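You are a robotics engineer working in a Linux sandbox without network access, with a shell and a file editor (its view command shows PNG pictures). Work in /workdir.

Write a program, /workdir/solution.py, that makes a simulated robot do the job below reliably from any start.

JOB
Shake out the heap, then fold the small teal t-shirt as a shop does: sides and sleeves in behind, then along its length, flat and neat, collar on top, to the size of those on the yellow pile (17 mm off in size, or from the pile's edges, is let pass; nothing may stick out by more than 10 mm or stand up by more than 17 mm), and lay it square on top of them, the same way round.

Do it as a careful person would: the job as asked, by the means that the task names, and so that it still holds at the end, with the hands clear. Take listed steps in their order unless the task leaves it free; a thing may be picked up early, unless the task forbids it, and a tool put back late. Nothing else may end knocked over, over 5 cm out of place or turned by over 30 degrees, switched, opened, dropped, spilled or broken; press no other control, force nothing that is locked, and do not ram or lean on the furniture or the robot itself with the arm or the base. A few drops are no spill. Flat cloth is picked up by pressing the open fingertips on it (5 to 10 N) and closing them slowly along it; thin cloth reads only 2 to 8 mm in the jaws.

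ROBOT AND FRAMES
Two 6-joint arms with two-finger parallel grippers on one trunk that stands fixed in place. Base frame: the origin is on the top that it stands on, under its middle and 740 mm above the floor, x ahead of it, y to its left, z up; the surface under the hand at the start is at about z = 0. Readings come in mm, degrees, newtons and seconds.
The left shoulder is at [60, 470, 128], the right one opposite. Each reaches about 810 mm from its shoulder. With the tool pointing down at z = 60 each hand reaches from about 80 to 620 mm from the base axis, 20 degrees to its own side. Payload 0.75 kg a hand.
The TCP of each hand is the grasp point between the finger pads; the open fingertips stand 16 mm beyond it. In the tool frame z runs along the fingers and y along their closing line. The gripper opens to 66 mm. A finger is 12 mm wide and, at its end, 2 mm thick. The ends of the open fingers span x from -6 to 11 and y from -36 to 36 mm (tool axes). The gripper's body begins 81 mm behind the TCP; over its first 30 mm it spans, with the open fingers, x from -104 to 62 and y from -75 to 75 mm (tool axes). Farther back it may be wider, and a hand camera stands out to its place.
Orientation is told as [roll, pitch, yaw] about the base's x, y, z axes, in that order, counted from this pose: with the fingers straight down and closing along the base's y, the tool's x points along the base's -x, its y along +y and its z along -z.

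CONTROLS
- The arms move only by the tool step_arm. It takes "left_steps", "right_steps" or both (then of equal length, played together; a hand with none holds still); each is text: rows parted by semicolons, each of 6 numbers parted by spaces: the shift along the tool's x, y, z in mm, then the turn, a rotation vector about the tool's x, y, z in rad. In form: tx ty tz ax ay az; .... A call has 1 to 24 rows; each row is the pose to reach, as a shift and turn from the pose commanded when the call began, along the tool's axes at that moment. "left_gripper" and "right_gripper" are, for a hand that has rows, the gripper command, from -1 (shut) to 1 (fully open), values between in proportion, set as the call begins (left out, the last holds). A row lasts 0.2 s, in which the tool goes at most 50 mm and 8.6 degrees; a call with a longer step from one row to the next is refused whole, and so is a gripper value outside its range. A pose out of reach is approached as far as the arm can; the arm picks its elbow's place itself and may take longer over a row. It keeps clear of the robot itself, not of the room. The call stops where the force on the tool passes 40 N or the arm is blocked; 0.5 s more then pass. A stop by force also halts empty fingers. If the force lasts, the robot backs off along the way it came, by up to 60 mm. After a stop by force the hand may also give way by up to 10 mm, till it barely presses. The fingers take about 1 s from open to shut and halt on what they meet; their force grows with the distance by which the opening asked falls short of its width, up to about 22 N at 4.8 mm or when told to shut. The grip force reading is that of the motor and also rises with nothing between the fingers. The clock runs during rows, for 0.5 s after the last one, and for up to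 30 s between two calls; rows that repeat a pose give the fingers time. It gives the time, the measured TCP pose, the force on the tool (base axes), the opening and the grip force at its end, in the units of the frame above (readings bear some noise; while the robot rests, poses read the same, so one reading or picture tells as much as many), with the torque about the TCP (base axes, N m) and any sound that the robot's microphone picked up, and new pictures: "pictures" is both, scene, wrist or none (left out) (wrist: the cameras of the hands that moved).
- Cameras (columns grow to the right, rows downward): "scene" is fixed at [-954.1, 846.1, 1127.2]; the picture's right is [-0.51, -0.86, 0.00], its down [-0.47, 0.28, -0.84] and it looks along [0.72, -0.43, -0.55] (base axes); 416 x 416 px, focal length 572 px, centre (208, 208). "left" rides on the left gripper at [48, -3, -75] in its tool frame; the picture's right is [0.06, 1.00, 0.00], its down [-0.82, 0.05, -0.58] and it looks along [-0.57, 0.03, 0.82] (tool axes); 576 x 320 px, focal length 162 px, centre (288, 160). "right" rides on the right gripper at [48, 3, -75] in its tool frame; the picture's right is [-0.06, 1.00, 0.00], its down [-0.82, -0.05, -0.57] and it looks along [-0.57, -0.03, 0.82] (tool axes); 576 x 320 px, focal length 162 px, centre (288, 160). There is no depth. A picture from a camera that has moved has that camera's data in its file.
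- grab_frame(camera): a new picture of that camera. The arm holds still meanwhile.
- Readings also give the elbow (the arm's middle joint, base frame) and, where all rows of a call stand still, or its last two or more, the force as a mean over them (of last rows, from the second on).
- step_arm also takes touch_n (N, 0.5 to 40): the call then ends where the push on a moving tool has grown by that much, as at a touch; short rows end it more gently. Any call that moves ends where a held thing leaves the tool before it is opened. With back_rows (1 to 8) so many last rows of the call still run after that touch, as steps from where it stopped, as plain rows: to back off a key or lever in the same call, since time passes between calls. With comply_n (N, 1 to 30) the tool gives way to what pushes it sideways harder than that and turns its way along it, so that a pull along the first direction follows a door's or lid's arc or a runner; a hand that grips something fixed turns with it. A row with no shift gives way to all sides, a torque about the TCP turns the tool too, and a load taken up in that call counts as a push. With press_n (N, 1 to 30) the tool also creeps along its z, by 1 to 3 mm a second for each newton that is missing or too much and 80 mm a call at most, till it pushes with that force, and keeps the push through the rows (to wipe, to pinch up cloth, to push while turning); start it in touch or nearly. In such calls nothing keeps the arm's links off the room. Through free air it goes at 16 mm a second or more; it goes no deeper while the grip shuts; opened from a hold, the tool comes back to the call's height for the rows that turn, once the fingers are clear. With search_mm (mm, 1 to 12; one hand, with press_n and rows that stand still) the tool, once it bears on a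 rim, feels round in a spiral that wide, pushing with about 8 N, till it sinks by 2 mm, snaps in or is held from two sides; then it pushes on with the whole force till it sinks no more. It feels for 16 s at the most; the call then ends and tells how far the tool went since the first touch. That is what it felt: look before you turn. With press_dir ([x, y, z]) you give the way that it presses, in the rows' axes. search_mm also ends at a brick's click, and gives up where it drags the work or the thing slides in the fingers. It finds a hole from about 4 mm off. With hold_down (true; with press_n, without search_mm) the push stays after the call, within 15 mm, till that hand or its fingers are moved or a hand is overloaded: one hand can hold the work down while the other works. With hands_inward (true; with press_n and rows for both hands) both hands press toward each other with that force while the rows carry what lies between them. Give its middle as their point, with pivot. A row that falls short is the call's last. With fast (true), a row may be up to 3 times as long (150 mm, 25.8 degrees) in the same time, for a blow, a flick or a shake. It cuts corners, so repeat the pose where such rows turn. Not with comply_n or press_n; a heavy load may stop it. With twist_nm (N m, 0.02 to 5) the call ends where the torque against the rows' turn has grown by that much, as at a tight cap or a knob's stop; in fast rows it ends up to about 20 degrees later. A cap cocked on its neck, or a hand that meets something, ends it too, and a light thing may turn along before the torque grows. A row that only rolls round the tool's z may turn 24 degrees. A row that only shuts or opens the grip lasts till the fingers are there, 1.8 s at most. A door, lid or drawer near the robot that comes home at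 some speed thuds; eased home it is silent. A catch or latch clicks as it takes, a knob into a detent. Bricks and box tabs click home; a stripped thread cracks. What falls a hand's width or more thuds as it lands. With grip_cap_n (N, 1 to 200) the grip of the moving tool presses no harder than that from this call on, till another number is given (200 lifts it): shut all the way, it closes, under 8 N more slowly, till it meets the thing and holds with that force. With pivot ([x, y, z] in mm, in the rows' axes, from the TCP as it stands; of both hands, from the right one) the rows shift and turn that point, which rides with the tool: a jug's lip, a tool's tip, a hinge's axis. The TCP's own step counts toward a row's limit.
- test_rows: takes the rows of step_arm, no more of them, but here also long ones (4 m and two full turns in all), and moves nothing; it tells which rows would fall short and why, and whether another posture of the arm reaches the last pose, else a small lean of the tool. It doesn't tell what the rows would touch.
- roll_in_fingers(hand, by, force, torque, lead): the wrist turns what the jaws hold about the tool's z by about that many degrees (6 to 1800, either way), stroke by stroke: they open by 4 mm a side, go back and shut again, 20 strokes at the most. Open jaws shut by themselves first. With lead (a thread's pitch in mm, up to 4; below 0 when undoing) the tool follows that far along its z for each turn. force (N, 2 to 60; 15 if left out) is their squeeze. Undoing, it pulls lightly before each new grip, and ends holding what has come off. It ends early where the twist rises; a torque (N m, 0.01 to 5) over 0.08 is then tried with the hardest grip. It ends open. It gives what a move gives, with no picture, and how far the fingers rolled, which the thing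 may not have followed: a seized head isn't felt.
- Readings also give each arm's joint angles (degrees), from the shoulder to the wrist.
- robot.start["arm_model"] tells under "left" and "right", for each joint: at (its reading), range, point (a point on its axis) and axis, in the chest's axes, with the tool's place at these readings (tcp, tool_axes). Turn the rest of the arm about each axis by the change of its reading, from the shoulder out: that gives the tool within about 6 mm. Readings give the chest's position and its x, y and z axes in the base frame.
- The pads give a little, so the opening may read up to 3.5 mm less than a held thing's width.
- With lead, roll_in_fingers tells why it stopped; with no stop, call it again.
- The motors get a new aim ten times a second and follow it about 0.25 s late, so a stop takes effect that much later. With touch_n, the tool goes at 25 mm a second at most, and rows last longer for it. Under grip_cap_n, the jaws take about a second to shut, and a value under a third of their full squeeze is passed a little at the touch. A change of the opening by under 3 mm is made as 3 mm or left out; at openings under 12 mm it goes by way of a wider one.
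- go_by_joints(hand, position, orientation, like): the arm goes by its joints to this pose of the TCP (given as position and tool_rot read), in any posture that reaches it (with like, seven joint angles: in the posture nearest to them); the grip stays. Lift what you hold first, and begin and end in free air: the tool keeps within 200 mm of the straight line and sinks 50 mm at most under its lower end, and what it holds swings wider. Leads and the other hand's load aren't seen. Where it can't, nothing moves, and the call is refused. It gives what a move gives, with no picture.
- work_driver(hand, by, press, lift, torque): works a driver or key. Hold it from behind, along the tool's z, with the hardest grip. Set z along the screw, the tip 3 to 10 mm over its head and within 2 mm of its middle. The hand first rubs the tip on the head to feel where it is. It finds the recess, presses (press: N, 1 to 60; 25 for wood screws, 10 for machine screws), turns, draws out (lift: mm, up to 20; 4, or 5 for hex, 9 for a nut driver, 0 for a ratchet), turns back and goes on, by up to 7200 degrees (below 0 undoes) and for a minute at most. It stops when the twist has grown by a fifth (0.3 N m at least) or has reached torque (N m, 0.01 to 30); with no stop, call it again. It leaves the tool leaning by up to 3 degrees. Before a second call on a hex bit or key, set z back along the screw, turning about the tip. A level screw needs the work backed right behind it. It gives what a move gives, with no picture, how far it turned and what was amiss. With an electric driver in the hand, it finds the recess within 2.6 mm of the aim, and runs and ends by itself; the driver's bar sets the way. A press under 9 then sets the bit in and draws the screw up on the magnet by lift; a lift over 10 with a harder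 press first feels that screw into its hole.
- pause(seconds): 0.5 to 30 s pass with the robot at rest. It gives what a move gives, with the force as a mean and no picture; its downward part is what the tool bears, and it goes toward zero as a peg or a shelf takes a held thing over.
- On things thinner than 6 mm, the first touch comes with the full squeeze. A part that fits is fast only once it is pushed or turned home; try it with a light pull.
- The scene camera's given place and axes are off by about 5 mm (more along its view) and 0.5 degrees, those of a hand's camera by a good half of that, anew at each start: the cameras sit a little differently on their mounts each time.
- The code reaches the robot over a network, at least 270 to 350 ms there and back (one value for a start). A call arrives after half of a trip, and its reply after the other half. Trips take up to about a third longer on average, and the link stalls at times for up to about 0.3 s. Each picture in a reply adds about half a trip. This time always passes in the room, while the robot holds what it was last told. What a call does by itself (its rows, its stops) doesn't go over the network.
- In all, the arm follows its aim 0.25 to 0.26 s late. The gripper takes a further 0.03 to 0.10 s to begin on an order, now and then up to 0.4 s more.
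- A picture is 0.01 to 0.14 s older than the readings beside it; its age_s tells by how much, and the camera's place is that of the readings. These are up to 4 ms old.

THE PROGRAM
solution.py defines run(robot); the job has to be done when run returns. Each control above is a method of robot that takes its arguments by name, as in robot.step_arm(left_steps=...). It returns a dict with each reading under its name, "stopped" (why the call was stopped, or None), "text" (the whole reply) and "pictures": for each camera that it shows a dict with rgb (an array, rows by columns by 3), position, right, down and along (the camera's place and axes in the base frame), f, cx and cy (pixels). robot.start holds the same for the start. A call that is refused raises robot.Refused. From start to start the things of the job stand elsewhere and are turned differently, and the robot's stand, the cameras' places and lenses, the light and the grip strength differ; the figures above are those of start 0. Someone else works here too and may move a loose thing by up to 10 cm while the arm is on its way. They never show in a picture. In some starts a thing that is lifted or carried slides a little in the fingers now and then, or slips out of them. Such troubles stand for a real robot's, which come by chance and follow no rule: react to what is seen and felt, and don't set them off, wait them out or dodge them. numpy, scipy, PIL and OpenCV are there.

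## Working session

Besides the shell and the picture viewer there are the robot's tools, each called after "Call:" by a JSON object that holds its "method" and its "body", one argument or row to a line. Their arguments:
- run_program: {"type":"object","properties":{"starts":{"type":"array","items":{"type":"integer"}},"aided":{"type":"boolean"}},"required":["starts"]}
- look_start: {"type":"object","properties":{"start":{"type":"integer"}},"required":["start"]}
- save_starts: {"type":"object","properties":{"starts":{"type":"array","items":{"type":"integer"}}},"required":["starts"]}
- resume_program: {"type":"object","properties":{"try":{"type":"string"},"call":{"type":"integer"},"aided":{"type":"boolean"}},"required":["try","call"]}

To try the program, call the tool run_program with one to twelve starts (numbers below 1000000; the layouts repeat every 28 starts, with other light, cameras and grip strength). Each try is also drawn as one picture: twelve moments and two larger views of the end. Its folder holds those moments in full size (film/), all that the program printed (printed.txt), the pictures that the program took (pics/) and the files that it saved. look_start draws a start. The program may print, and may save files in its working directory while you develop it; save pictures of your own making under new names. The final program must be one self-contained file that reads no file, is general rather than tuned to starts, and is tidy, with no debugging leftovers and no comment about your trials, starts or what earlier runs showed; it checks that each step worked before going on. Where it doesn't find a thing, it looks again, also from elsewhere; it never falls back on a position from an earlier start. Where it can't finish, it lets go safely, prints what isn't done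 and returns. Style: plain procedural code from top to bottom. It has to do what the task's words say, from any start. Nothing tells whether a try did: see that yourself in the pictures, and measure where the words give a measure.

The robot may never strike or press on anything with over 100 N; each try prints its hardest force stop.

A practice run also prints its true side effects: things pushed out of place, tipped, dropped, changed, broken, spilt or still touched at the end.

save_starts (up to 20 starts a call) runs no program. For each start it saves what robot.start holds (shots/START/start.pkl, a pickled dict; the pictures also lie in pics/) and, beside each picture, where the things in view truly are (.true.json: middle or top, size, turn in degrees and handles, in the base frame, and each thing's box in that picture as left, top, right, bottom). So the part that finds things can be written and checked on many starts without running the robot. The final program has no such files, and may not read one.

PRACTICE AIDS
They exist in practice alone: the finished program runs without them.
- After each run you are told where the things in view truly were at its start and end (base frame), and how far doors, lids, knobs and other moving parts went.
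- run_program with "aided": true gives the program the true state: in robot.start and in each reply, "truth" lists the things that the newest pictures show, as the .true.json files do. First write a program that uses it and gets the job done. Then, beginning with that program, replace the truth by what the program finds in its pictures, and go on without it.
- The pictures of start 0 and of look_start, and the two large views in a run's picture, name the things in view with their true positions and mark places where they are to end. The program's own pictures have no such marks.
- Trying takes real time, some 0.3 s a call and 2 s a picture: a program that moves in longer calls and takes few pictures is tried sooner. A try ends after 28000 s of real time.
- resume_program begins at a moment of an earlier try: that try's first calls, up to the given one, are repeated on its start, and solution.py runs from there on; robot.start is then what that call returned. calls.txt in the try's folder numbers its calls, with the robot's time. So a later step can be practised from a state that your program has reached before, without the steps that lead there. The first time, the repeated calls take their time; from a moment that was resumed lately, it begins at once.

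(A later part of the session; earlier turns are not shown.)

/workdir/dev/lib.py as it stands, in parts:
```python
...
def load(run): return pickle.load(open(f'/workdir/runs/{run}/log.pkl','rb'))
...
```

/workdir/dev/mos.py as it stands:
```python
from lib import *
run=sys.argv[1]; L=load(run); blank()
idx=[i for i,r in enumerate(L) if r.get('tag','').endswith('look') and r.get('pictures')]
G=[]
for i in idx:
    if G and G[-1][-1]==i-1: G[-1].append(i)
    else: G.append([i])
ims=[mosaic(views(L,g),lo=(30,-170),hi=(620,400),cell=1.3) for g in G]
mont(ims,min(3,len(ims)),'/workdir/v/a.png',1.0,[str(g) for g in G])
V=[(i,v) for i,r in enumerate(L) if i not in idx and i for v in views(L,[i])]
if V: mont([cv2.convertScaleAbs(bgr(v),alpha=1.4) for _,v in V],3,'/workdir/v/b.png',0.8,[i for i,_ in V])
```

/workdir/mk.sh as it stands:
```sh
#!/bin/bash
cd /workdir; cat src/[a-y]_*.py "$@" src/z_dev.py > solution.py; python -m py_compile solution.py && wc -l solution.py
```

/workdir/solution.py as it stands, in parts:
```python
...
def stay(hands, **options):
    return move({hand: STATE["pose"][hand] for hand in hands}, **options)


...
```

```bash
cd /workdir; cut -c1-200 runs/013_start0/trace.txt; python dev/mos.py 013_start0
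```

```text
[1] _run_code t=87.0 real=131 l:[481, 187, 151, 11, -17, 46] F[-8, 4, -3] o65.6 g0 r:[458, -51, 151, 15, 14, -15] F[-2, -2, 0] o66.0 g0 
[2] pinch t=88.4 real=133 l:[488, 184, 53, 12, -17, 45] F[0, 0, 3] o39.8 g0 r:[461, -49, 53, 16, 14, -15] F[2, 0, 2] o40.0 g0 
[3] pinch t=90.0 real=137 l:[487, 184, 12, 12, -17, 45] F[1, -1, 3] o39.8 g0 r:[462, -49, 10, 15, 14, -15] F[1, 1, 3] o40.0 g0 
[4] pinch t=91.2 real=143 l:[487, 184, 5, 12, -17, 45] F[1, 0, 3] o39.8 g0 r:[462, -49, 6, 15, 14, -15] F[-3, -4, 7] o39.8 g0 
      T [[112, -25, 11], [112, 274, 13], [415, 254, 7], [380, -59, 1]] neck [503.0, 60.0, 2.0] top 33.0 open 0.9
[5] pinch t=94.5 real=166 l:[488, 181, 5, 13, -17, 45] F[-4, 2, 8] o2.6 g22 r:[462, -46, 5, 16, 14, -15] F[-6, -6, 10] o2.4 g23 
      T [[109, -20, 10], [128, 280, 13], [428, 255, 6], [388, -62, 1]] neck [515.0, 60.0, 4.0] top 32.0 open 0.9
[6] _run_code t=98.5 real=194 l:[404, 221, 465, 43, -18, 48] F[-2, 0, -5] o2.4 g22 r:[353, 2, 452, 60, 7, -9] F[1, 1, -4] o2.2 g22 
      T [[300, 48, 70], [369, 222, 90], [436, 250, 378], [404, -7, 342]] neck [409.0, 99.0, 455.0] top 484.0 open 0.2
[7]  t=101.5 real=214 r:[348, -5, 460, 61, 7, -9] F[5, 8, 9] o2.2 g22 
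      T [[307, 41, 76], [380, 204, 91], [432, 256, 378], [392, -14, 346]] neck [400.0, 96.0, 479.0] top 487.0 open 0.2
taut 232.9
[8] _run_code t=105.7 real=236 l:[403, 215, 489, 47, -18, 45] F[7, -3, 9] o2.4 g22 r:[353, -4, 494, 66, 6, -8] F[-1, 0, -4] o2.2 g22 
      T [[317, 35, 110], [404, 192, 112], [417, 268, 396], [394, -8, 378]] neck [405.0, 93.0, 493.0] top 515.0 open 0.2
[9] _run_code t=108.3 real=255 l:[584, 176, 447, 69, -19, 30] F[-10, 3, -6] o2.6 g22 r:[533, -50, 467, 79, 12, -7] F[-8, -6, -6] o2.2 g22 
[10] _run_code t=113.8 real=294 l:[155, 272, 14, 15, -12, 36] F[4, -3, -1] o2.4 g22 r:[113, 52, 29, 21, -3, 6] F[0, -2, 2] o2.2 g22 
      T [[447, 5, 4], [494, 228, 1], [225, 325, 8], [217, 37, 19]] neck [149.0, 160.0, 29.0] top 56.0 open 0.8
[11]  t=115.7 real=312 l:[154, 272, 14, 15, -12, 36] F[3, -3, -1] o24.5 g0 r:[113, 53, 29, 21, -3, 6] F[-1, 0, 2] o24.1 g0 
[12] _run_code t=117.3 real=328 l:[139, 277, 127, 15, -12, 35] F[2, 0, -5] o24.5 g0 r:[99, 51, 132, 19, -3, 6] F[1, 0, -4] o24.1 g0 
[13] look t=120.5 real=336 l:[299, 229, 328, -1, 0, 0] F[-5, 5, -6] o66.0 g0 r:[250, -73, 327, 9, -1, 0] F[-4, -10, -9] o66.0 g0 
      T [[447, 6, 4], [494, 228, 1], [225, 325, 8], [217, 36, 20]] neck [80.0, 168.0, 5.0] top 28.0 open 0.9
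[14] look t=123.7 real=341 l:[232, 197, 320, -1, 0, 32] F[5, -6, 5] o66.0 g0 r:[397, -115, 308, 17, 0, 35] F[-6, -7, -6] o66.0 g0 
      T [[447, 6, 4], [494, 228, 1], [225, 325, 8], [217, 36, 20]] neck [80.0, 168.0, 5.0] top 28.0 open 0.9
```

View /workdir/v/a.png

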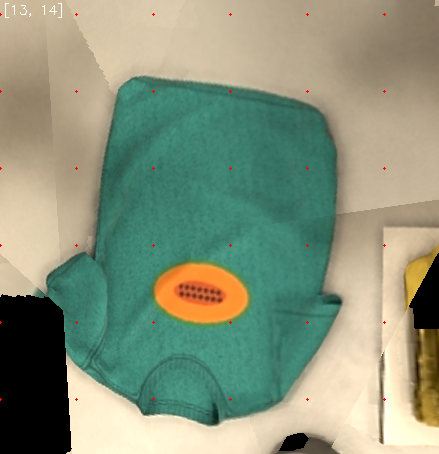

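View /workdir/v/b.png

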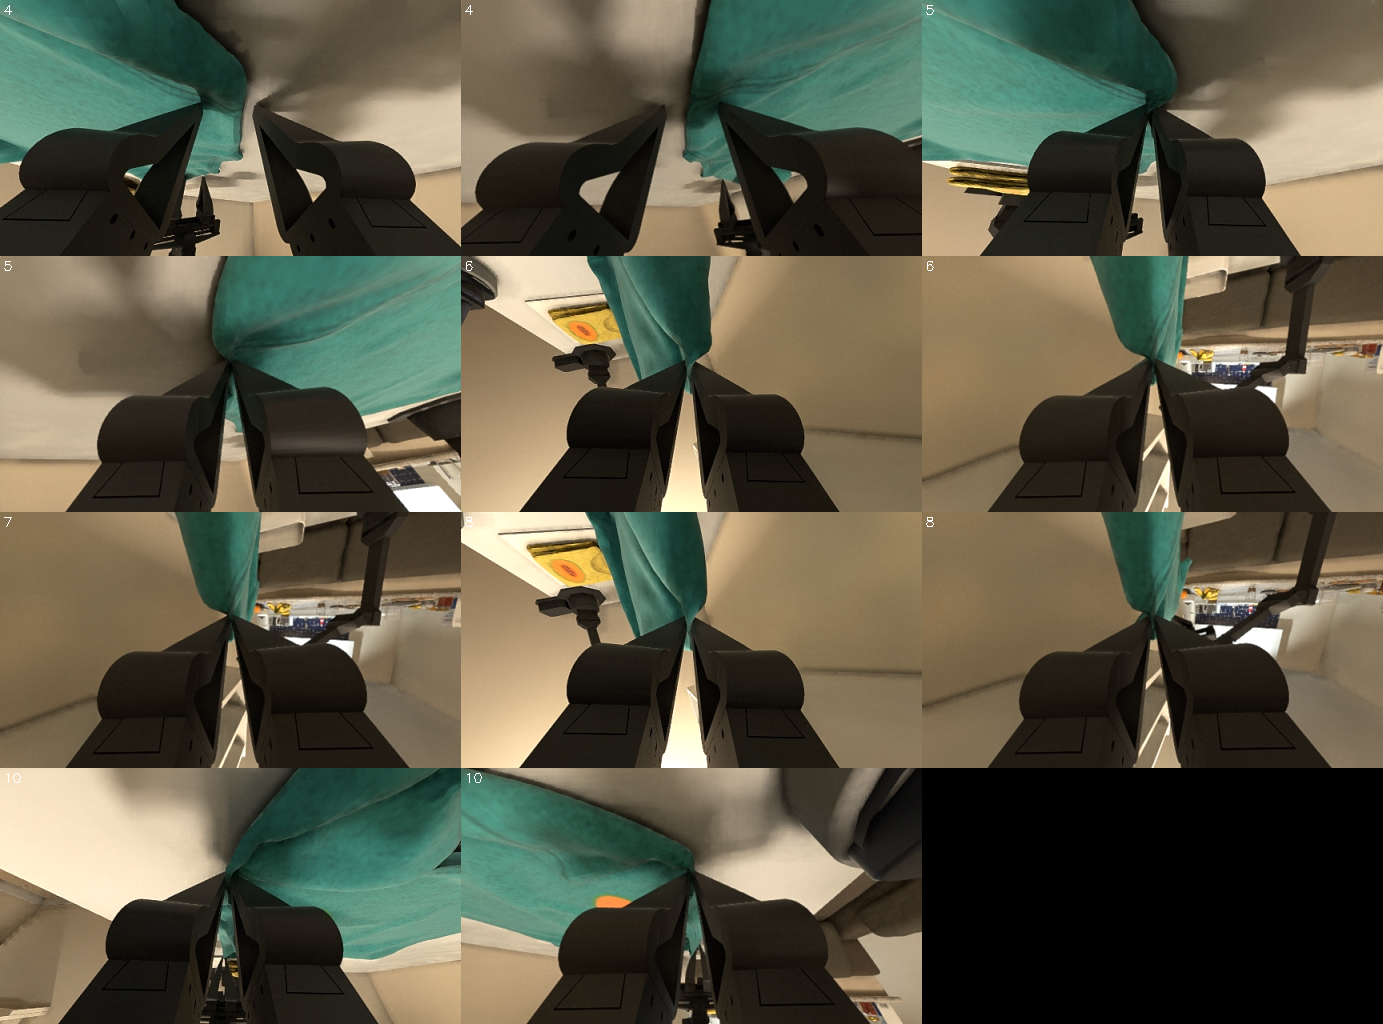

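```bash
cd /workdir
python - <<'EOF'
import sys; sys.path.insert(0,'/workdir/dev')
from lib import *
for s in (0,1,2,3,4,5,6,7,8,11,18,24):
    L=load(f'009_start{s}'); o=[]
    for h,i in (('left',4),('right',5)):
        im=cv2.GaussianBlur(L[i]['pictures'][h]['rgb'].astype(np.float32),(0,0),.8); r,g,b=im.transpose(2,0,1)
        t=(g-r)/(g+r+20); w=(r-b)/(r+20); T=cv2.erode((t>.06).astype(np.uint8),np.ones((5,5)))>0; W=cv2.erode((w>.55).astype(np.uint8),np.ones((3,3)))>0; W[230:]=0
        tab=im[20:100,250:330].reshape(-1,3); tab=np.median(tab,0)
        fing=np.maximum(r,g)[200:310,20:100]
        o.append(f"{h[0]} tab{tab.astype(int)} teal{(100*np.percentile(t[T],[2,50])).astype(int)} g{np.percentile(g[T],[2,50]).astype(int)} fing{np.percentile(fing,[50,99]).astype(int)} warm g/r{(100*np.percentile((g/r)[W],[5,50,95])).astype(int)}")
    print(s,*o)
EOF
```

```text
0 l tab[142 131 111] teal[18 29] g[16 66] fing[ 16 109] warm g/r[54 80 81] r tab[137 125 106] teal[19 28] g[28 69] fing[15 48] warm g/r[49 79 81]
1 l tab[172 157 129] teal[16 29] g[31 89] fing[24 31] warm g/r[71 79 80] r tab[142 131 114] teal[18 27] g[34 76] fing[22 39] warm g/r[51 80 82]
2 l tab[143 138 124] teal[20 29] g[13 65] fing[ 20 175] warm g/r[48 54 79] r tab[165 148 126] teal[18 24] g[21 70] fing[19 44] warm g/r[49 78 80]
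3 l tab[151 131 110] teal[15 25] g[14 68] fing[20 27] warm g/r[47 75 77] r tab[138 125 107] teal[16 25] g[21 61] fing[16 51] warm g/r[48 78 80]
4 l tab[178 170 156] teal[19 29] g[18 80] fing[23 40] warm g/r[51 59 84] r tab[180 165 150] teal[18 26] g[27 82] fing[28 74] warm g/r[50 80 83]
5 l tab[141 129 110] teal[16 29] g[20 68] fing[ 18 166] warm g/r[54 79 81] r tab[156 139 118] teal[17 27] g[35 80] fing[22 43] warm g/r[49 77 80]
6 l tab[156 139 123] teal[17 26] g[13 64] fing[ 20 188] warm g/r[47 77 79] r tab[199 177 160] teal[16 24] g[33 89] fing[32 68] warm g/r[49 78 80]
7 l tab[160 145 132] teal[16 27] g[16 76] fing[21 27] warm g/r[49 78 80] r tab[154 144 135] teal[18 27] g[24 74] fing[20 43] warm g/r[50 82 83]
8 l tab[164 146 127] teal[14 28] g[28 86] fing[21 27] warm g/r[56 78 80] r tab[202 175 149] teal[18 25] g[50 98] fing[28 48] warm g/r[49 76 78]
11 l tab[161 141 118] teal[16 25] g[16 67] fing[ 19 174] warm g/r[52 76 78] r tab[148 130 109] teal[14 23] g[19 58] fing[18 31] warm g/r[47 76 79]
18 l tab[163 156 144] teal[20 31] g[25 84] fing[ 20 173] warm g/r[57 74 84] r tab[171 161 147] teal[20 29] g[41 94] fing[25 50] warm g/r[53 83 85]
24 l tab[156 141 122] teal[18 27] g[16 64] fing[19 27] warm g/r[72 80 81] r tab[143 127 108] teal[16 24] g[20 61] fing[18 52] warm g/r[49 78 80]
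```

```bash
cd /workdir; ls; ls src dev; cat mk.sh
```

```text
__pycache__
dev
mk.sh
pics
runs
shots
solution.py
src
start0
v
dev:
base.py
cal.py
cal0.py
cal2.py
cal_0.pkl
cal_1.pkl
cal_2.pkl
cal_3.pkl
cal_4.pkl
cal_6.pkl
calfull.pkl
e1.py
e2.py
e3.py
e4.py
fake.py
lib.py
mont.py
mos.py
t1.py
t2.py
t3.py
vw.py
x1.py
x2.py
xlib.py

src:
a_core.py
b_see.py
z_dev.py
#!/bin/bash
cd /workdir; cat src/[a-y]_*.py "$@" src/z_dev.py > solution.py; python -m py_compile solution.py && wc -l solution.py
```

```bash
cd /workdir; cat src/a_core.py
```

```text
"""Shake out a heaped t-shirt, fold it as a shop does and lay it on the pile.

Lengths are mm, angles are degrees. A hand's pose is six numbers: x, y, z of the fingertips, how far
the fingers lean away from the shoulder, how far they lean to the left, and the roll about them.
"""
import cv2
import numpy as np

HANDS = ("left", "right")
SHOULDER = {"left": np.array([60.0, 470.0, 128.0]), "right": np.array([60.0, -470.0, 128.0])}
UPPER_ARM, FOREARM, WRIST_TO_TCP, TCP_TO_TIP = 306.0, 300.0, 199.7, 16.0
DOWN = np.diag([-1.0, 1.0, -1.0])
X, Y, Z = np.eye(3)

STATE = {}


class Unfinished(Exception):
    """A step of the job could not be done."""


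# ---------------------------------------------------------------- geometry

def unit(v):
    v = np.asarray(v, float)
    return v / (np.linalg.norm(v, axis=-1, keepdims=True) + 1e-9)


def turn(vector):
    """Rotation matrix of a rotation vector in degrees."""
    return cv2.Rodrigues(np.radians(np.asarray(vector, float)))[0]


def rotation_vector(matrix):
    return np.degrees(cv2.Rodrigues(matrix)[0].ravel())


def heading(v):
    return float(np.degrees(np.arctan2(v[1], v[0])))


def toward(angle):
    return np.array([np.cos(np.radians(angle)), np.sin(np.radians(angle))])


def wrap(angle, period=360.0):
    return (angle + period / 2) % period - period / 2


def placed(points, place):
    """Points of a flat thing's own frame in the base frame; place is x, y, heading."""
    return np.asarray(points, float) @ turn(Z * place[2])[:2, :2].T + place[:2]


def local(points, place):
    return (np.asarray(points, float) - place[:2]) @ turn(Z * place[2])[:2, :2]


def raised(points, z):
    points = np.asarray(points, float)
    return np.concatenate([points, np.full(points.shape[:-1] + (1,), float(z))], -1)


def box(length, width):
    return np.array([[1, 1], [1, -1], [-1, -1], [-1, 1]]) * [length / 2, width / 2]


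# ---------------------------------------------------------------- the arms

def frame(hand, pose):
    """TCP and tool axes of a pose."""
    azimuth = heading(pose[:2] - SHOULDER[hand][:2])
    axes = turn(Z * azimuth) @ turn(-Y * pose[3]) @ turn(X * pose[4]) @ DOWN @ turn(Z * pose[5])
    return pose[:3] - TCP_TO_TIP * axes[:, 2], axes


def pose_for(hand, tip, fingers, closing, roll_near=0.0, period=180.0):
    """The pose whose fingers point along one direction and close along another."""
    tip = np.asarray(tip, float)
    d = turn(-Z * heading(tip[:2] - SHOULDER[hand][:2])) @ unit(fingers)
    pose = np.r_[tip, np.degrees(np.arctan2(d[0], -d[2])), np.degrees(np.arcsin(d[1])), 0.0]
    axes = frame(hand, pose)[1]
    roll = np.degrees(np.arctan2(-closing @ axes[:, 0], closing @ axes[:, 1]))
    pose[5] = roll_near + wrap(roll - roll_near, period)
    return pose


def joints(hand, tcp, axes):
    """A point and the axis of each joint, and the bend of the wrist."""
    shoulder = SHOULDER[hand]
    wrist = tcp - WRIST_TO_TCP * axes[:, 2]
    span = np.linalg.norm(wrist - shoulder)
    out = unit(wrist - shoulder)
    side = unit(np.cross(Z, out))
    cos = np.clip((UPPER_ARM ** 2 + span ** 2 - FOREARM ** 2) / (2 * UPPER_ARM * span), -1, 1)
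    elbow = shoulder + UPPER_ARM * (cos * out + np.sqrt(1 - cos ** 2) * np.cross(out, side))
    forearm = unit(wrist - elbow)
    pitch = np.cross(forearm, axes[:, 2])
    pitch = unit(pitch * np.sign(pitch @ side) + 0.01 * side)
    bend = np.degrees(np.arccos(np.clip(forearm @ axes[:, 2], -1, 1)))
    return [(shoulder, Z), (shoulder, side), (elbow, side), (wrist, forearm), (wrist, pitch), (tcp, axes[:, 2])], bend


def reachable(hand, pose):
    chain, bend = joints(hand, *frame(hand, pose))
    return 180 < np.linalg.norm(chain[3][0] - SHOULDER[hand]) < 580 and bend < 120 and chain[2][0][1] > -520


def easy_pose(hand, tip, closing=None, fingers=-Z, roll_near=0.0, period=180.0):
    """The pose nearest to the one asked that the arm reaches with ease, by leaning the fingers."""
    tip = np.asarray(tip, float)
    side = unit(np.cross(Z, tip - SHOULDER[hand]))
    closing = side if closing is None else np.r_[closing, 0.0][:3]
    for lean in sorted(range(-40, 101, 2), key=abs):
        pose = pose_for(hand, tip, turn(-side * lean) @ unit(fingers), closing, roll_near, period)
        if reachable(hand, pose):
            return pose
    raise Unfinished("a place lies out of the %s hand's reach" % hand)


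def shifted(hand, pose, by):
    """A pose moved elsewhere, turned as little as may be."""
    axes = frame(hand, pose)[1]
    return easy_pose(hand, pose[:3] + by, axes[:, 1], axes[:, 2], pose[5])


def joint_error(chain, offsets):
    """Rotation and shift from where the motors read the hand to where it is."""
    spin, shift = np.eye(3), np.zeros(3)
    for (point, axis), angle in zip(chain, offsets):
        step = turn(axis * angle)
        shift = shift + spin @ (point - step @ point)
        spin = spin @ step
    return spin, shift


def reading(hand, reply):
    roll, pitch, yaw = reply[hand + "_tool_rot"]
    return np.array(reply[hand + "_position"], float), turn(Z * yaw) @ turn(Y * pitch) @ turn(X * roll) @ DOWN


def where(hand):
    """The pose that a hand has got to."""
    tcp, axes = reading(hand, STATE["reply"])
    spin, shift = joint_error(joints(hand, tcp, axes)[0], STATE["offsets"][hand])
    tcp, axes = spin @ tcp + shift, spin @ axes
    return pose_for(hand, tcp + TCP_TO_TIP * axes[:, 2], axes[:, 2], axes[:, 1], STATE["pose"][hand][5], 360.0)


def command_for(hand, pose):
    """What the motors must read for a pose. A nearly straight wrist is kept in the arm's plane."""
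    goal, goal_axes = frame(hand, pose)
    share = np.clip((joints(hand, goal, goal_axes)[1] - 15) / 15, 0, 1)
    tcp, axes = goal, goal_axes
    for _ in range(3):
        spin, shift = joint_error(joints(hand, tcp, axes)[0], STATE["offsets"][hand])
        tip = spin.T @ (pose[:3] - shift)
        plain = frame(hand, np.r_[tip, pose[3:]])[1]
        axes = turn(share * rotation_vector(spin.T @ goal_axes @ plain.T)) @ plain
        tcp = tip - TCP_TO_TIP * axes[:, 2]
    return tcp, axes


def resync(hand):
    STATE["command"][hand] = reading(hand, STATE["reply"])
    STATE["pose"][hand] = where(hand)


def row_text(hand, commands):
    tcp, axes = STATE["command"][hand]
    rows = [np.r_[axes.T @ (p - tcp), np.radians(rotation_vector(axes.T @ r))] for p, r in commands]
    return ";".join(" ".join("%.5f" % v for v in row) for row in rows)


def plan(routes, step=45.0, swivel=7.5):
    """Cut the hands' routes into rows; the hands pass their waypoints together."""
    now = {hand: STATE["pose"][hand] for hand in routes}
    last = {hand: STATE["command"][hand] for hand in routes}
    rows = {hand: [] for hand in routes}
    for i in range(max(len(route) for route in routes.values())):
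        goal = {hand: np.array(route[min(i, len(route) - 1)], float) for hand, route in routes.items()}
        count = 1
        while True:
            part, excess = {}, 0.0
            for hand in routes:
                poses = np.linspace(now[hand], goal[hand], count + 1)[1:]
                part[hand] = [(pose, command_for(hand, pose)) for pose in poses]
                chain = [last[hand]] + [command for _, command in part[hand]]
                for (p, r), (q, s) in zip(chain, chain[1:]):
                    excess = max(excess, np.linalg.norm(q - p) / step, np.linalg.norm(rotation_vector(r.T @ s)) / swivel)
            if excess <= 1:
                break
            if count > 150:
                raise Unfinished("no smooth way for the hand")
            count = max(count + 1, int(count * min(excess, 8)))
        for hand in routes:
            rows[hand] += part[hand]
            last[hand] = part[hand][-1][1]
        now = goal
    return rows


def move(routes, grip=None, step=45.0, swivel=7.5, rest=0, **options):
    """Take each hand through its waypoints. Tells whether the whole way was gone."""
    routes = {hand: np.atleast_2d(np.array(route, float)) for hand, route in routes.items()}
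    rows = plan(routes, step, swivel)
    rows = {hand: part + [part[-1]] * rest for hand, part in rows.items()}
    count = len(next(iter(rows.values())))
    for first in range(0, count, 24):
        arguments = dict(options)
        if first + 24 < count:
            arguments.pop("pictures", None)
        for hand, part in rows.items():
            arguments[hand + "_steps"] = row_text(hand, [command for _, command in part[first:first + 24]])
            if grip is not None and first == 0:
                arguments[hand + "_gripper"] = grip
        reply = STATE["reply"] = STATE["robot"].step_arm(**arguments)
        cut_short = bool(reply["stopped"]) or any("out of reach" in key for key in reply)
        for hand, part in rows.items():
            STATE["pose"][hand], STATE["command"][hand] = part[first:first + 24][-1]
            lag = np.linalg.norm(reading(hand, reply)[0] - STATE["command"][hand][0])
            if cut_short or lag > 30 or "press_n" in options:
                resync(hand)
        if cut_short:
            return False
    return True


def jaws(width):
    """Gripper command for an opening."""
    return width / 33.0 - 1.0


def stay(hands, **options):
    return move({hand: STATE["pose"][hand] for hand in hands}, **options)


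def begin(robot):
    STATE.update(robot=robot, reply=robot.start, command={}, pose={hand: np.zeros(6) for hand in HANDS},
                 offsets={hand: np.zeros(6) for hand in HANDS}, mount={hand: np.zeros(6) for hand in HANDS})
    for hand in HANDS:
        resync(hand)
```

```bash
cd /workdir; cat src/b_see.py; cat src/z_dev.py
```

```text
# ---------------------------------------------------------------- pictures

PILE_SIZE, PILE_TOP = np.array([229.0, 189.0]), 50.0
BOARD_SIZE, BOARD_TOP = np.array([280.0, 240.0]), 8.0
FINGER_CORNERS = np.array([[9.2, -33.5, 16.0], [9.2, 33.5, 16.0]])


def colours(rgb):
    """Masks of the teal cloth, its orange print, the yellow pile and the black robot."""
    r, g, b = cv2.GaussianBlur(rgb.astype(np.float32), (0, 0), 0.8).transpose(2, 0, 1)
    teal = (g - r) / (g + r + 20) > 0.06
    warm = (r - b) / (r + 20) > 0.55
    orange = warm & (g < 0.58 * r)
    return {"teal": teal, "orange": orange, "yellow": warm & ~orange, "dark": ~teal & (np.maximum(r, g) < 50)}


def view_of(hand, reply):
    picture = reply["pictures"][hand]
    tcp, axes = reading(hand, reply)
    view = dict(picture, hand=hand, tcp=tcp, axes=axes, chain=joints(hand, tcp, axes)[0], **colours(picture["rgb"]))
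    view["eye"], view["sight"] = camera_place(view, STATE["offsets"][hand], STATE["mount"][hand])
    return view


def camera_place(view, offsets, mount):
    spin, shift = joint_error(view["chain"], offsets)
    sight = turn(view["axes"] @ mount[:3]) @ np.stack([view["right"], view["down"], view["along"]], 1)
    return spin @ (view["position"] + view["axes"] @ mount[3:]) + shift, spin @ sight


def project(view, points, place=None):
    """Pixel columns and rows of points; those behind the camera land far outside."""
    eye, sight = place or (view["eye"], view["sight"])
    d = (points - eye) @ sight
    pixels = view["f"] * d[..., :2] / np.maximum(d[..., 2:], 1.0) + [view["cx"] - 0.5, view["cy"] - 0.5]
    return np.where(d[..., 2:] > 10, np.clip(pixels, -999, 9999), -999.0)


def sample(image, pixels, outside=0.0):
    """An image's values at a table of pixels."""
    return cv2.remap(image.astype(np.float32), pixels.astype(np.float32), None, cv2.INTER_LINEAR,
                     borderMode=cv2.BORDER_CONSTANT, borderValue=outside)


def grown(mask, size):
    return cv2.dilate(mask.astype(np.uint8), np.ones((size, size), np.uint8)) > 0


def grid(low, high, cell):
    """Table of x, y points; rows run along x."""
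    return np.stack(np.meshgrid(np.arange(low[0], high[0], cell), np.arange(low[1], high[1], cell), indexing="ij"), -1)


def drawn(polygon, points):
    """Mask of a polygon on a grid."""
    cell = points[1, 0, 0] - points[0, 0, 0]
    mask = np.zeros(points.shape[:2], np.uint8)
    corners = np.round((np.asarray(polygon) - points[0, 0])[:, ::-1] / cell * 16).astype(np.int32)
    return cv2.fillPoly(mask, [corners], 1, shift=4).astype(np.float32)


def rough_pile(views):
    """Place of the pile from its colours; the print lies away from the collar."""
    points, patch = grid((-200, -600), (600, 300), 6.0), grid((-168, -168), (169, 169), 6.0)
    body, emblem = 0.0, 0.0
    for view in views:
        pixels = project(view, raised(points, PILE_TOP - 5))
        pile = view["yellow"] | view["orange"]
        body = body + sample(np.where(pile, 1.0, np.where(view["dark"], 0.0, -0.7)), pixels)
        emblem = emblem + sample(view["orange"], pixels)
    best, place = 0.0, None
    for angle in range(-180, 180, 4):
        here = np.array([0.0, 0.0, angle])
        score = (cv2.filter2D(body, -1, drawn(placed(box(*PILE_SIZE), here), patch))
                 + cv2.filter2D(emblem, -1, drawn(placed(box(90, 130) - [50, 0], here), patch)))
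        if score.max() > best:
            best, place = score.max(), np.r_[points.reshape(-1, 2)[score.argmax()], angle]
    return place if best * 36 > 0.4 * PILE_SIZE.prod() else None


# ---------------------------------------------------------------- calibration

def finger_corners(views):
    """Pixels of the open fingers' tips, which stay dark in all pictures of a hand."""
    bright = np.percentile([view["rgb"].mean(2) for view in views], 70, axis=0)
    bright = cv2.resize(cv2.GaussianBlur(bright.astype(np.float32), (0, 0), 0.6), None, fx=4, fy=4)
    corners = []
    for column, inward in ((232, 1), (343, -1)):
        window = bright[4 * 105:4 * 150, 4 * (column - 22):4 * (column + 22)]
        rows, columns = np.nonzero(window < np.mean(np.percentile(window, [3, 70])))
        i = np.argmax(0.6 * inward * columns - rows)
        corners.append([column - 22 + (columns[i] - 1.5) / 4, 105 + (rows[i] - 1.5) / 4])
    return np.array(corners)


def landmarks(room):
    """Points on the edges of the board and of the table: where, along what, toward the bright side."""
    front, left, back = room[5:8]
    board = raised(placed(box(*room[3:5]), room[:3]), BOARD_TOP)
    table = raised([[front, -560], [front, left], [back, left], [back, -560]], 0.0) @ turn(Z * room[8]).T
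    edges = [(board[i - 1], board[i], 30) for i in range(4)] + [(table[i], table[i + 1], 60) for i in range(3)]
    points = np.vstack([a + (b - a) * np.linspace(0.05, 0.95, n)[:, None] for a, b, n in edges])
    along = np.vstack([np.tile(unit(b - a), (n, 1)) for a, b, n in edges])
    return points, along, np.cross(along, Z), np.repeat(np.arange(7), [n for _, _, n in edges])


def edge_strengths(view, points, along, inward, offsets):
    """How much brighter the picture gets across each edge point, at some pixel offsets."""
    if "shade" not in view:
        view["shade"] = np.log(cv2.GaussianBlur(view["rgb"][..., 2].astype(np.float32), (0, 0), 0.7) + 8)
        view["busy"] = grown(view["teal"] | view["yellow"] | view["orange"] | view["dark"], 5)
    pixels = project(view, points)
    tangent = unit(project(view, points + along) - pixels)
    normal = tangent[:, ::-1] * [-1, 1]
    normal *= np.sign(((project(view, points + inward) - pixels) * normal).sum(1))[:, None]
    line = pixels[:, None] + offsets[None, :, None] * normal[:, None]
    strength = sum(sample(view["shade"], line + (normal + k * tangent)[:, None], np.nan)
                   - sample(view["shade"], line + (k * tangent - normal)[:, None], np.nan) for k in (-2, 0, 2)) / 3
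    strength[(sample(view["busy"], line, 1.0) > 0) | np.isnan(strength)] = -1
    return pixels, normal, strength


def edge_matches(view, room, reach, edges):
    points, along, inward, edge = landmarks(room)
    offsets = np.arange(-reach, reach + 0.1, 0.5)
    pixels, normal, strength = edge_strengths(view, points, along, inward, offsets)
    peak = np.clip(strength.argmax(1), 1, len(offsets) - 2)
    before, top, after = (strength[np.arange(len(peak)), peak + k] for k in (-1, 0, 1))
    good = (top > 0.04) & (top >= before) & (top >= after) & (np.minimum(before, after) > 0) & (edge < edges)
    good &= strength[:, len(offsets) // 2] > -1
    shift = offsets[peak] + 0.25 * (before - after) / np.minimum(before - 2 * top + after, -1e-6)
    return np.nonzero(good)[0], (pixels + shift[:, None] * normal)[good], normal[good]


def scan_table(views, room):
    """Put the table's edges where the pictures agree on them."""
    for k, values in ((5, np.arange(-260, 20, 5)), (6, np.arange(540, 760, 5)), (7, np.arange(620, 900, 5))):
        scores = []
        for value in values:
            room[k] = value
            points, along, inward, edge = landmarks(room)
            mine = edge == k - 1
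            scores.append(sum(np.clip(edge_strengths(view, points[mine], along[mine], inward[mine],
                                                     np.arange(-2.0, 3))[2].max(1), 0, 0.2).sum() for view in views))
        room[k] = values[np.argmax(np.convolve(scores, [1, 2, 3, 2, 1], "same"))]


def calibrate(views, pile):
    """Find the joints' offsets and the cameras' mounts that make all pictures agree.

    Returns the board's place and the share of edge points that fit.
    """
    tips = {hand: finger_corners([view for view in views if view["hand"] == hand]) for hand in HANDS}
    prior = np.r_[np.zeros(24), pile, BOARD_SIZE, -100, 625, 750, 0]
    spread = np.r_[np.tile([1.3, 0.8, 1.0, 2.5, 1.8, 2.5, 0.3, 0.3, 0.3, 3, 3, 3], 2), 40, 40, 8, 1, 1, 200, 200, 200, 0.3]
    value = prior.copy()

    def place_of(view, value):
        mine = value[12 * HANDS.index(view["hand"]):][:12]
        return camera_place(view, mine[:6], mine[6:])

    def misfit(value, matches):
        points = landmarks(value[24:])[0]
        parts = [((project(view, points[index], place_of(view, value)) - pixels) * normal).sum(1)
                 for view, (index, pixels, normal) in zip(views, matches)]
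        for k, hand in enumerate(HANDS):
            view = next(view for view in views if view["hand"] == hand)
            place = camera_place(view, np.zeros(6), value[12 * k + 6:12 * k + 12])
            parts.append((project(view, view["tcp"] + FINGER_CORNERS @ view["axes"].T, place) - tips[hand]).ravel())
        return np.concatenate(parts)

    for stage, (reach, edges) in enumerate(((24, 4), (16, 4), (8, 4), (14, 7), (8, 7), (5, 7), (3, 7), (2.5, 7))):
        if stage == 3:
            scan_table(views, value[24:])
        matches = [edge_matches(view, value[24:], reach, edges) for view in views]
        for _ in range(3):
            error = misfit(value, matches)
            slope = np.stack([(misfit(value + 1e-3 * spread * e, matches) - error) * 1e3 for e in np.eye(len(value))], 1)
            weight = 1 / (1 + (5 * error / reach) ** 2) / max(1.5, reach / 2) ** 2
            weight[-8:] = 2 / (1 + (error[-8:] / 4) ** 2)
            value -= spread * np.linalg.solve(slope.T @ (slope * weight[:, None]) + np.eye(len(value)),
                                              slope.T @ (weight * error) + (value - prior) / spread)
        for view in views:
            view["eye"], view["sight"] = place_of(view, value)
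    for k, hand in enumerate(HANDS):
        STATE["offsets"][hand], STATE["mount"][hand] = value[12 * k:12 * k + 6], value[12 * k + 6:12 * k + 12]
    STATE["room"] = value[24:]
    fitting = [np.sum(np.abs(part) < 1.0) for part in np.split(error[:-8], np.cumsum([len(m[0]) for m in matches])[:-1])]
    return value[24:27], fitting


# ================================================================ DEV ONLY
import pickle, time, os, traceback
LOG = []
T0 = time.time()

def say(*a):
    with open("trace.txt", "a") as f:
        print(*[np.round(x, 1).tolist() if isinstance(x, (np.ndarray, float, np.floating)) else x for x in a], file=f)

def teal_truth(r=None):
    for e in ([r] if r else LOG[::-1]):
        for t in e.get("truth") or []:
            if "teal" in t["name"]:
                return t

class Spy:
    def __init__(self, robot):
        self.robot, self.start, self.Refused = robot, robot.start, robot.Refused
        LOG.append(dict(robot.start))
    def __getattr__(self, name):
        def call(**kw):
            r = getattr(self.robot, name)(**kw)
            import inspect
            tag = ">".join(f.function for f in inspect.stack()[1:6][::-1] if f.function not in ("move", "stay", "run", "<module>", "main"))
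            LOG.append(dict(r, call=name, args=kw, tag=tag, offsets=dict(STATE["offsets"]), mount=dict(STATE["mount"])))
            txt = []
            if "left_position" in r:
                old, STATE["reply"] = STATE["reply"], r
                for h in HANDS:
                    if h + "_steps" in kw:
                        txt.append(f"{h[0]}:{np.round(where(h)).astype(int).tolist()} F{np.round(r[h+'_contact_force']).astype(int).tolist()} o{r[h+'_opening']} g{r[h+'_gripper_force']:.0f}")
                STATE["reply"] = old
            say(f"[{len(LOG)-1}] {tag} t={r.get('t', 0):.1f} real={time.time()-T0:.0f}", *txt, "STOP " + r["stopped"] if r.get("stopped") else "",
                *[f"{k}: {r[k]}" for k in r if "out of reach" in k or "sound" in k])
            t = teal_truth(r) if r.get("pictures") else None
            if t:
                say("      T", [[int(v) for v in c] for c in t["own_corners"]], "neck", t["neck"], "top", t["top_z"], "open", t["lies_open"])
            return r
        return call

main = run
def run(robot):
    try:
        main(Spy(robot))
    except Exception:
        say(traceback.format_exc())
        print("EXC", traceback.format_exc()[-300:])
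    pickle.dump(LOG, open("log.pkl", "wb"))
```

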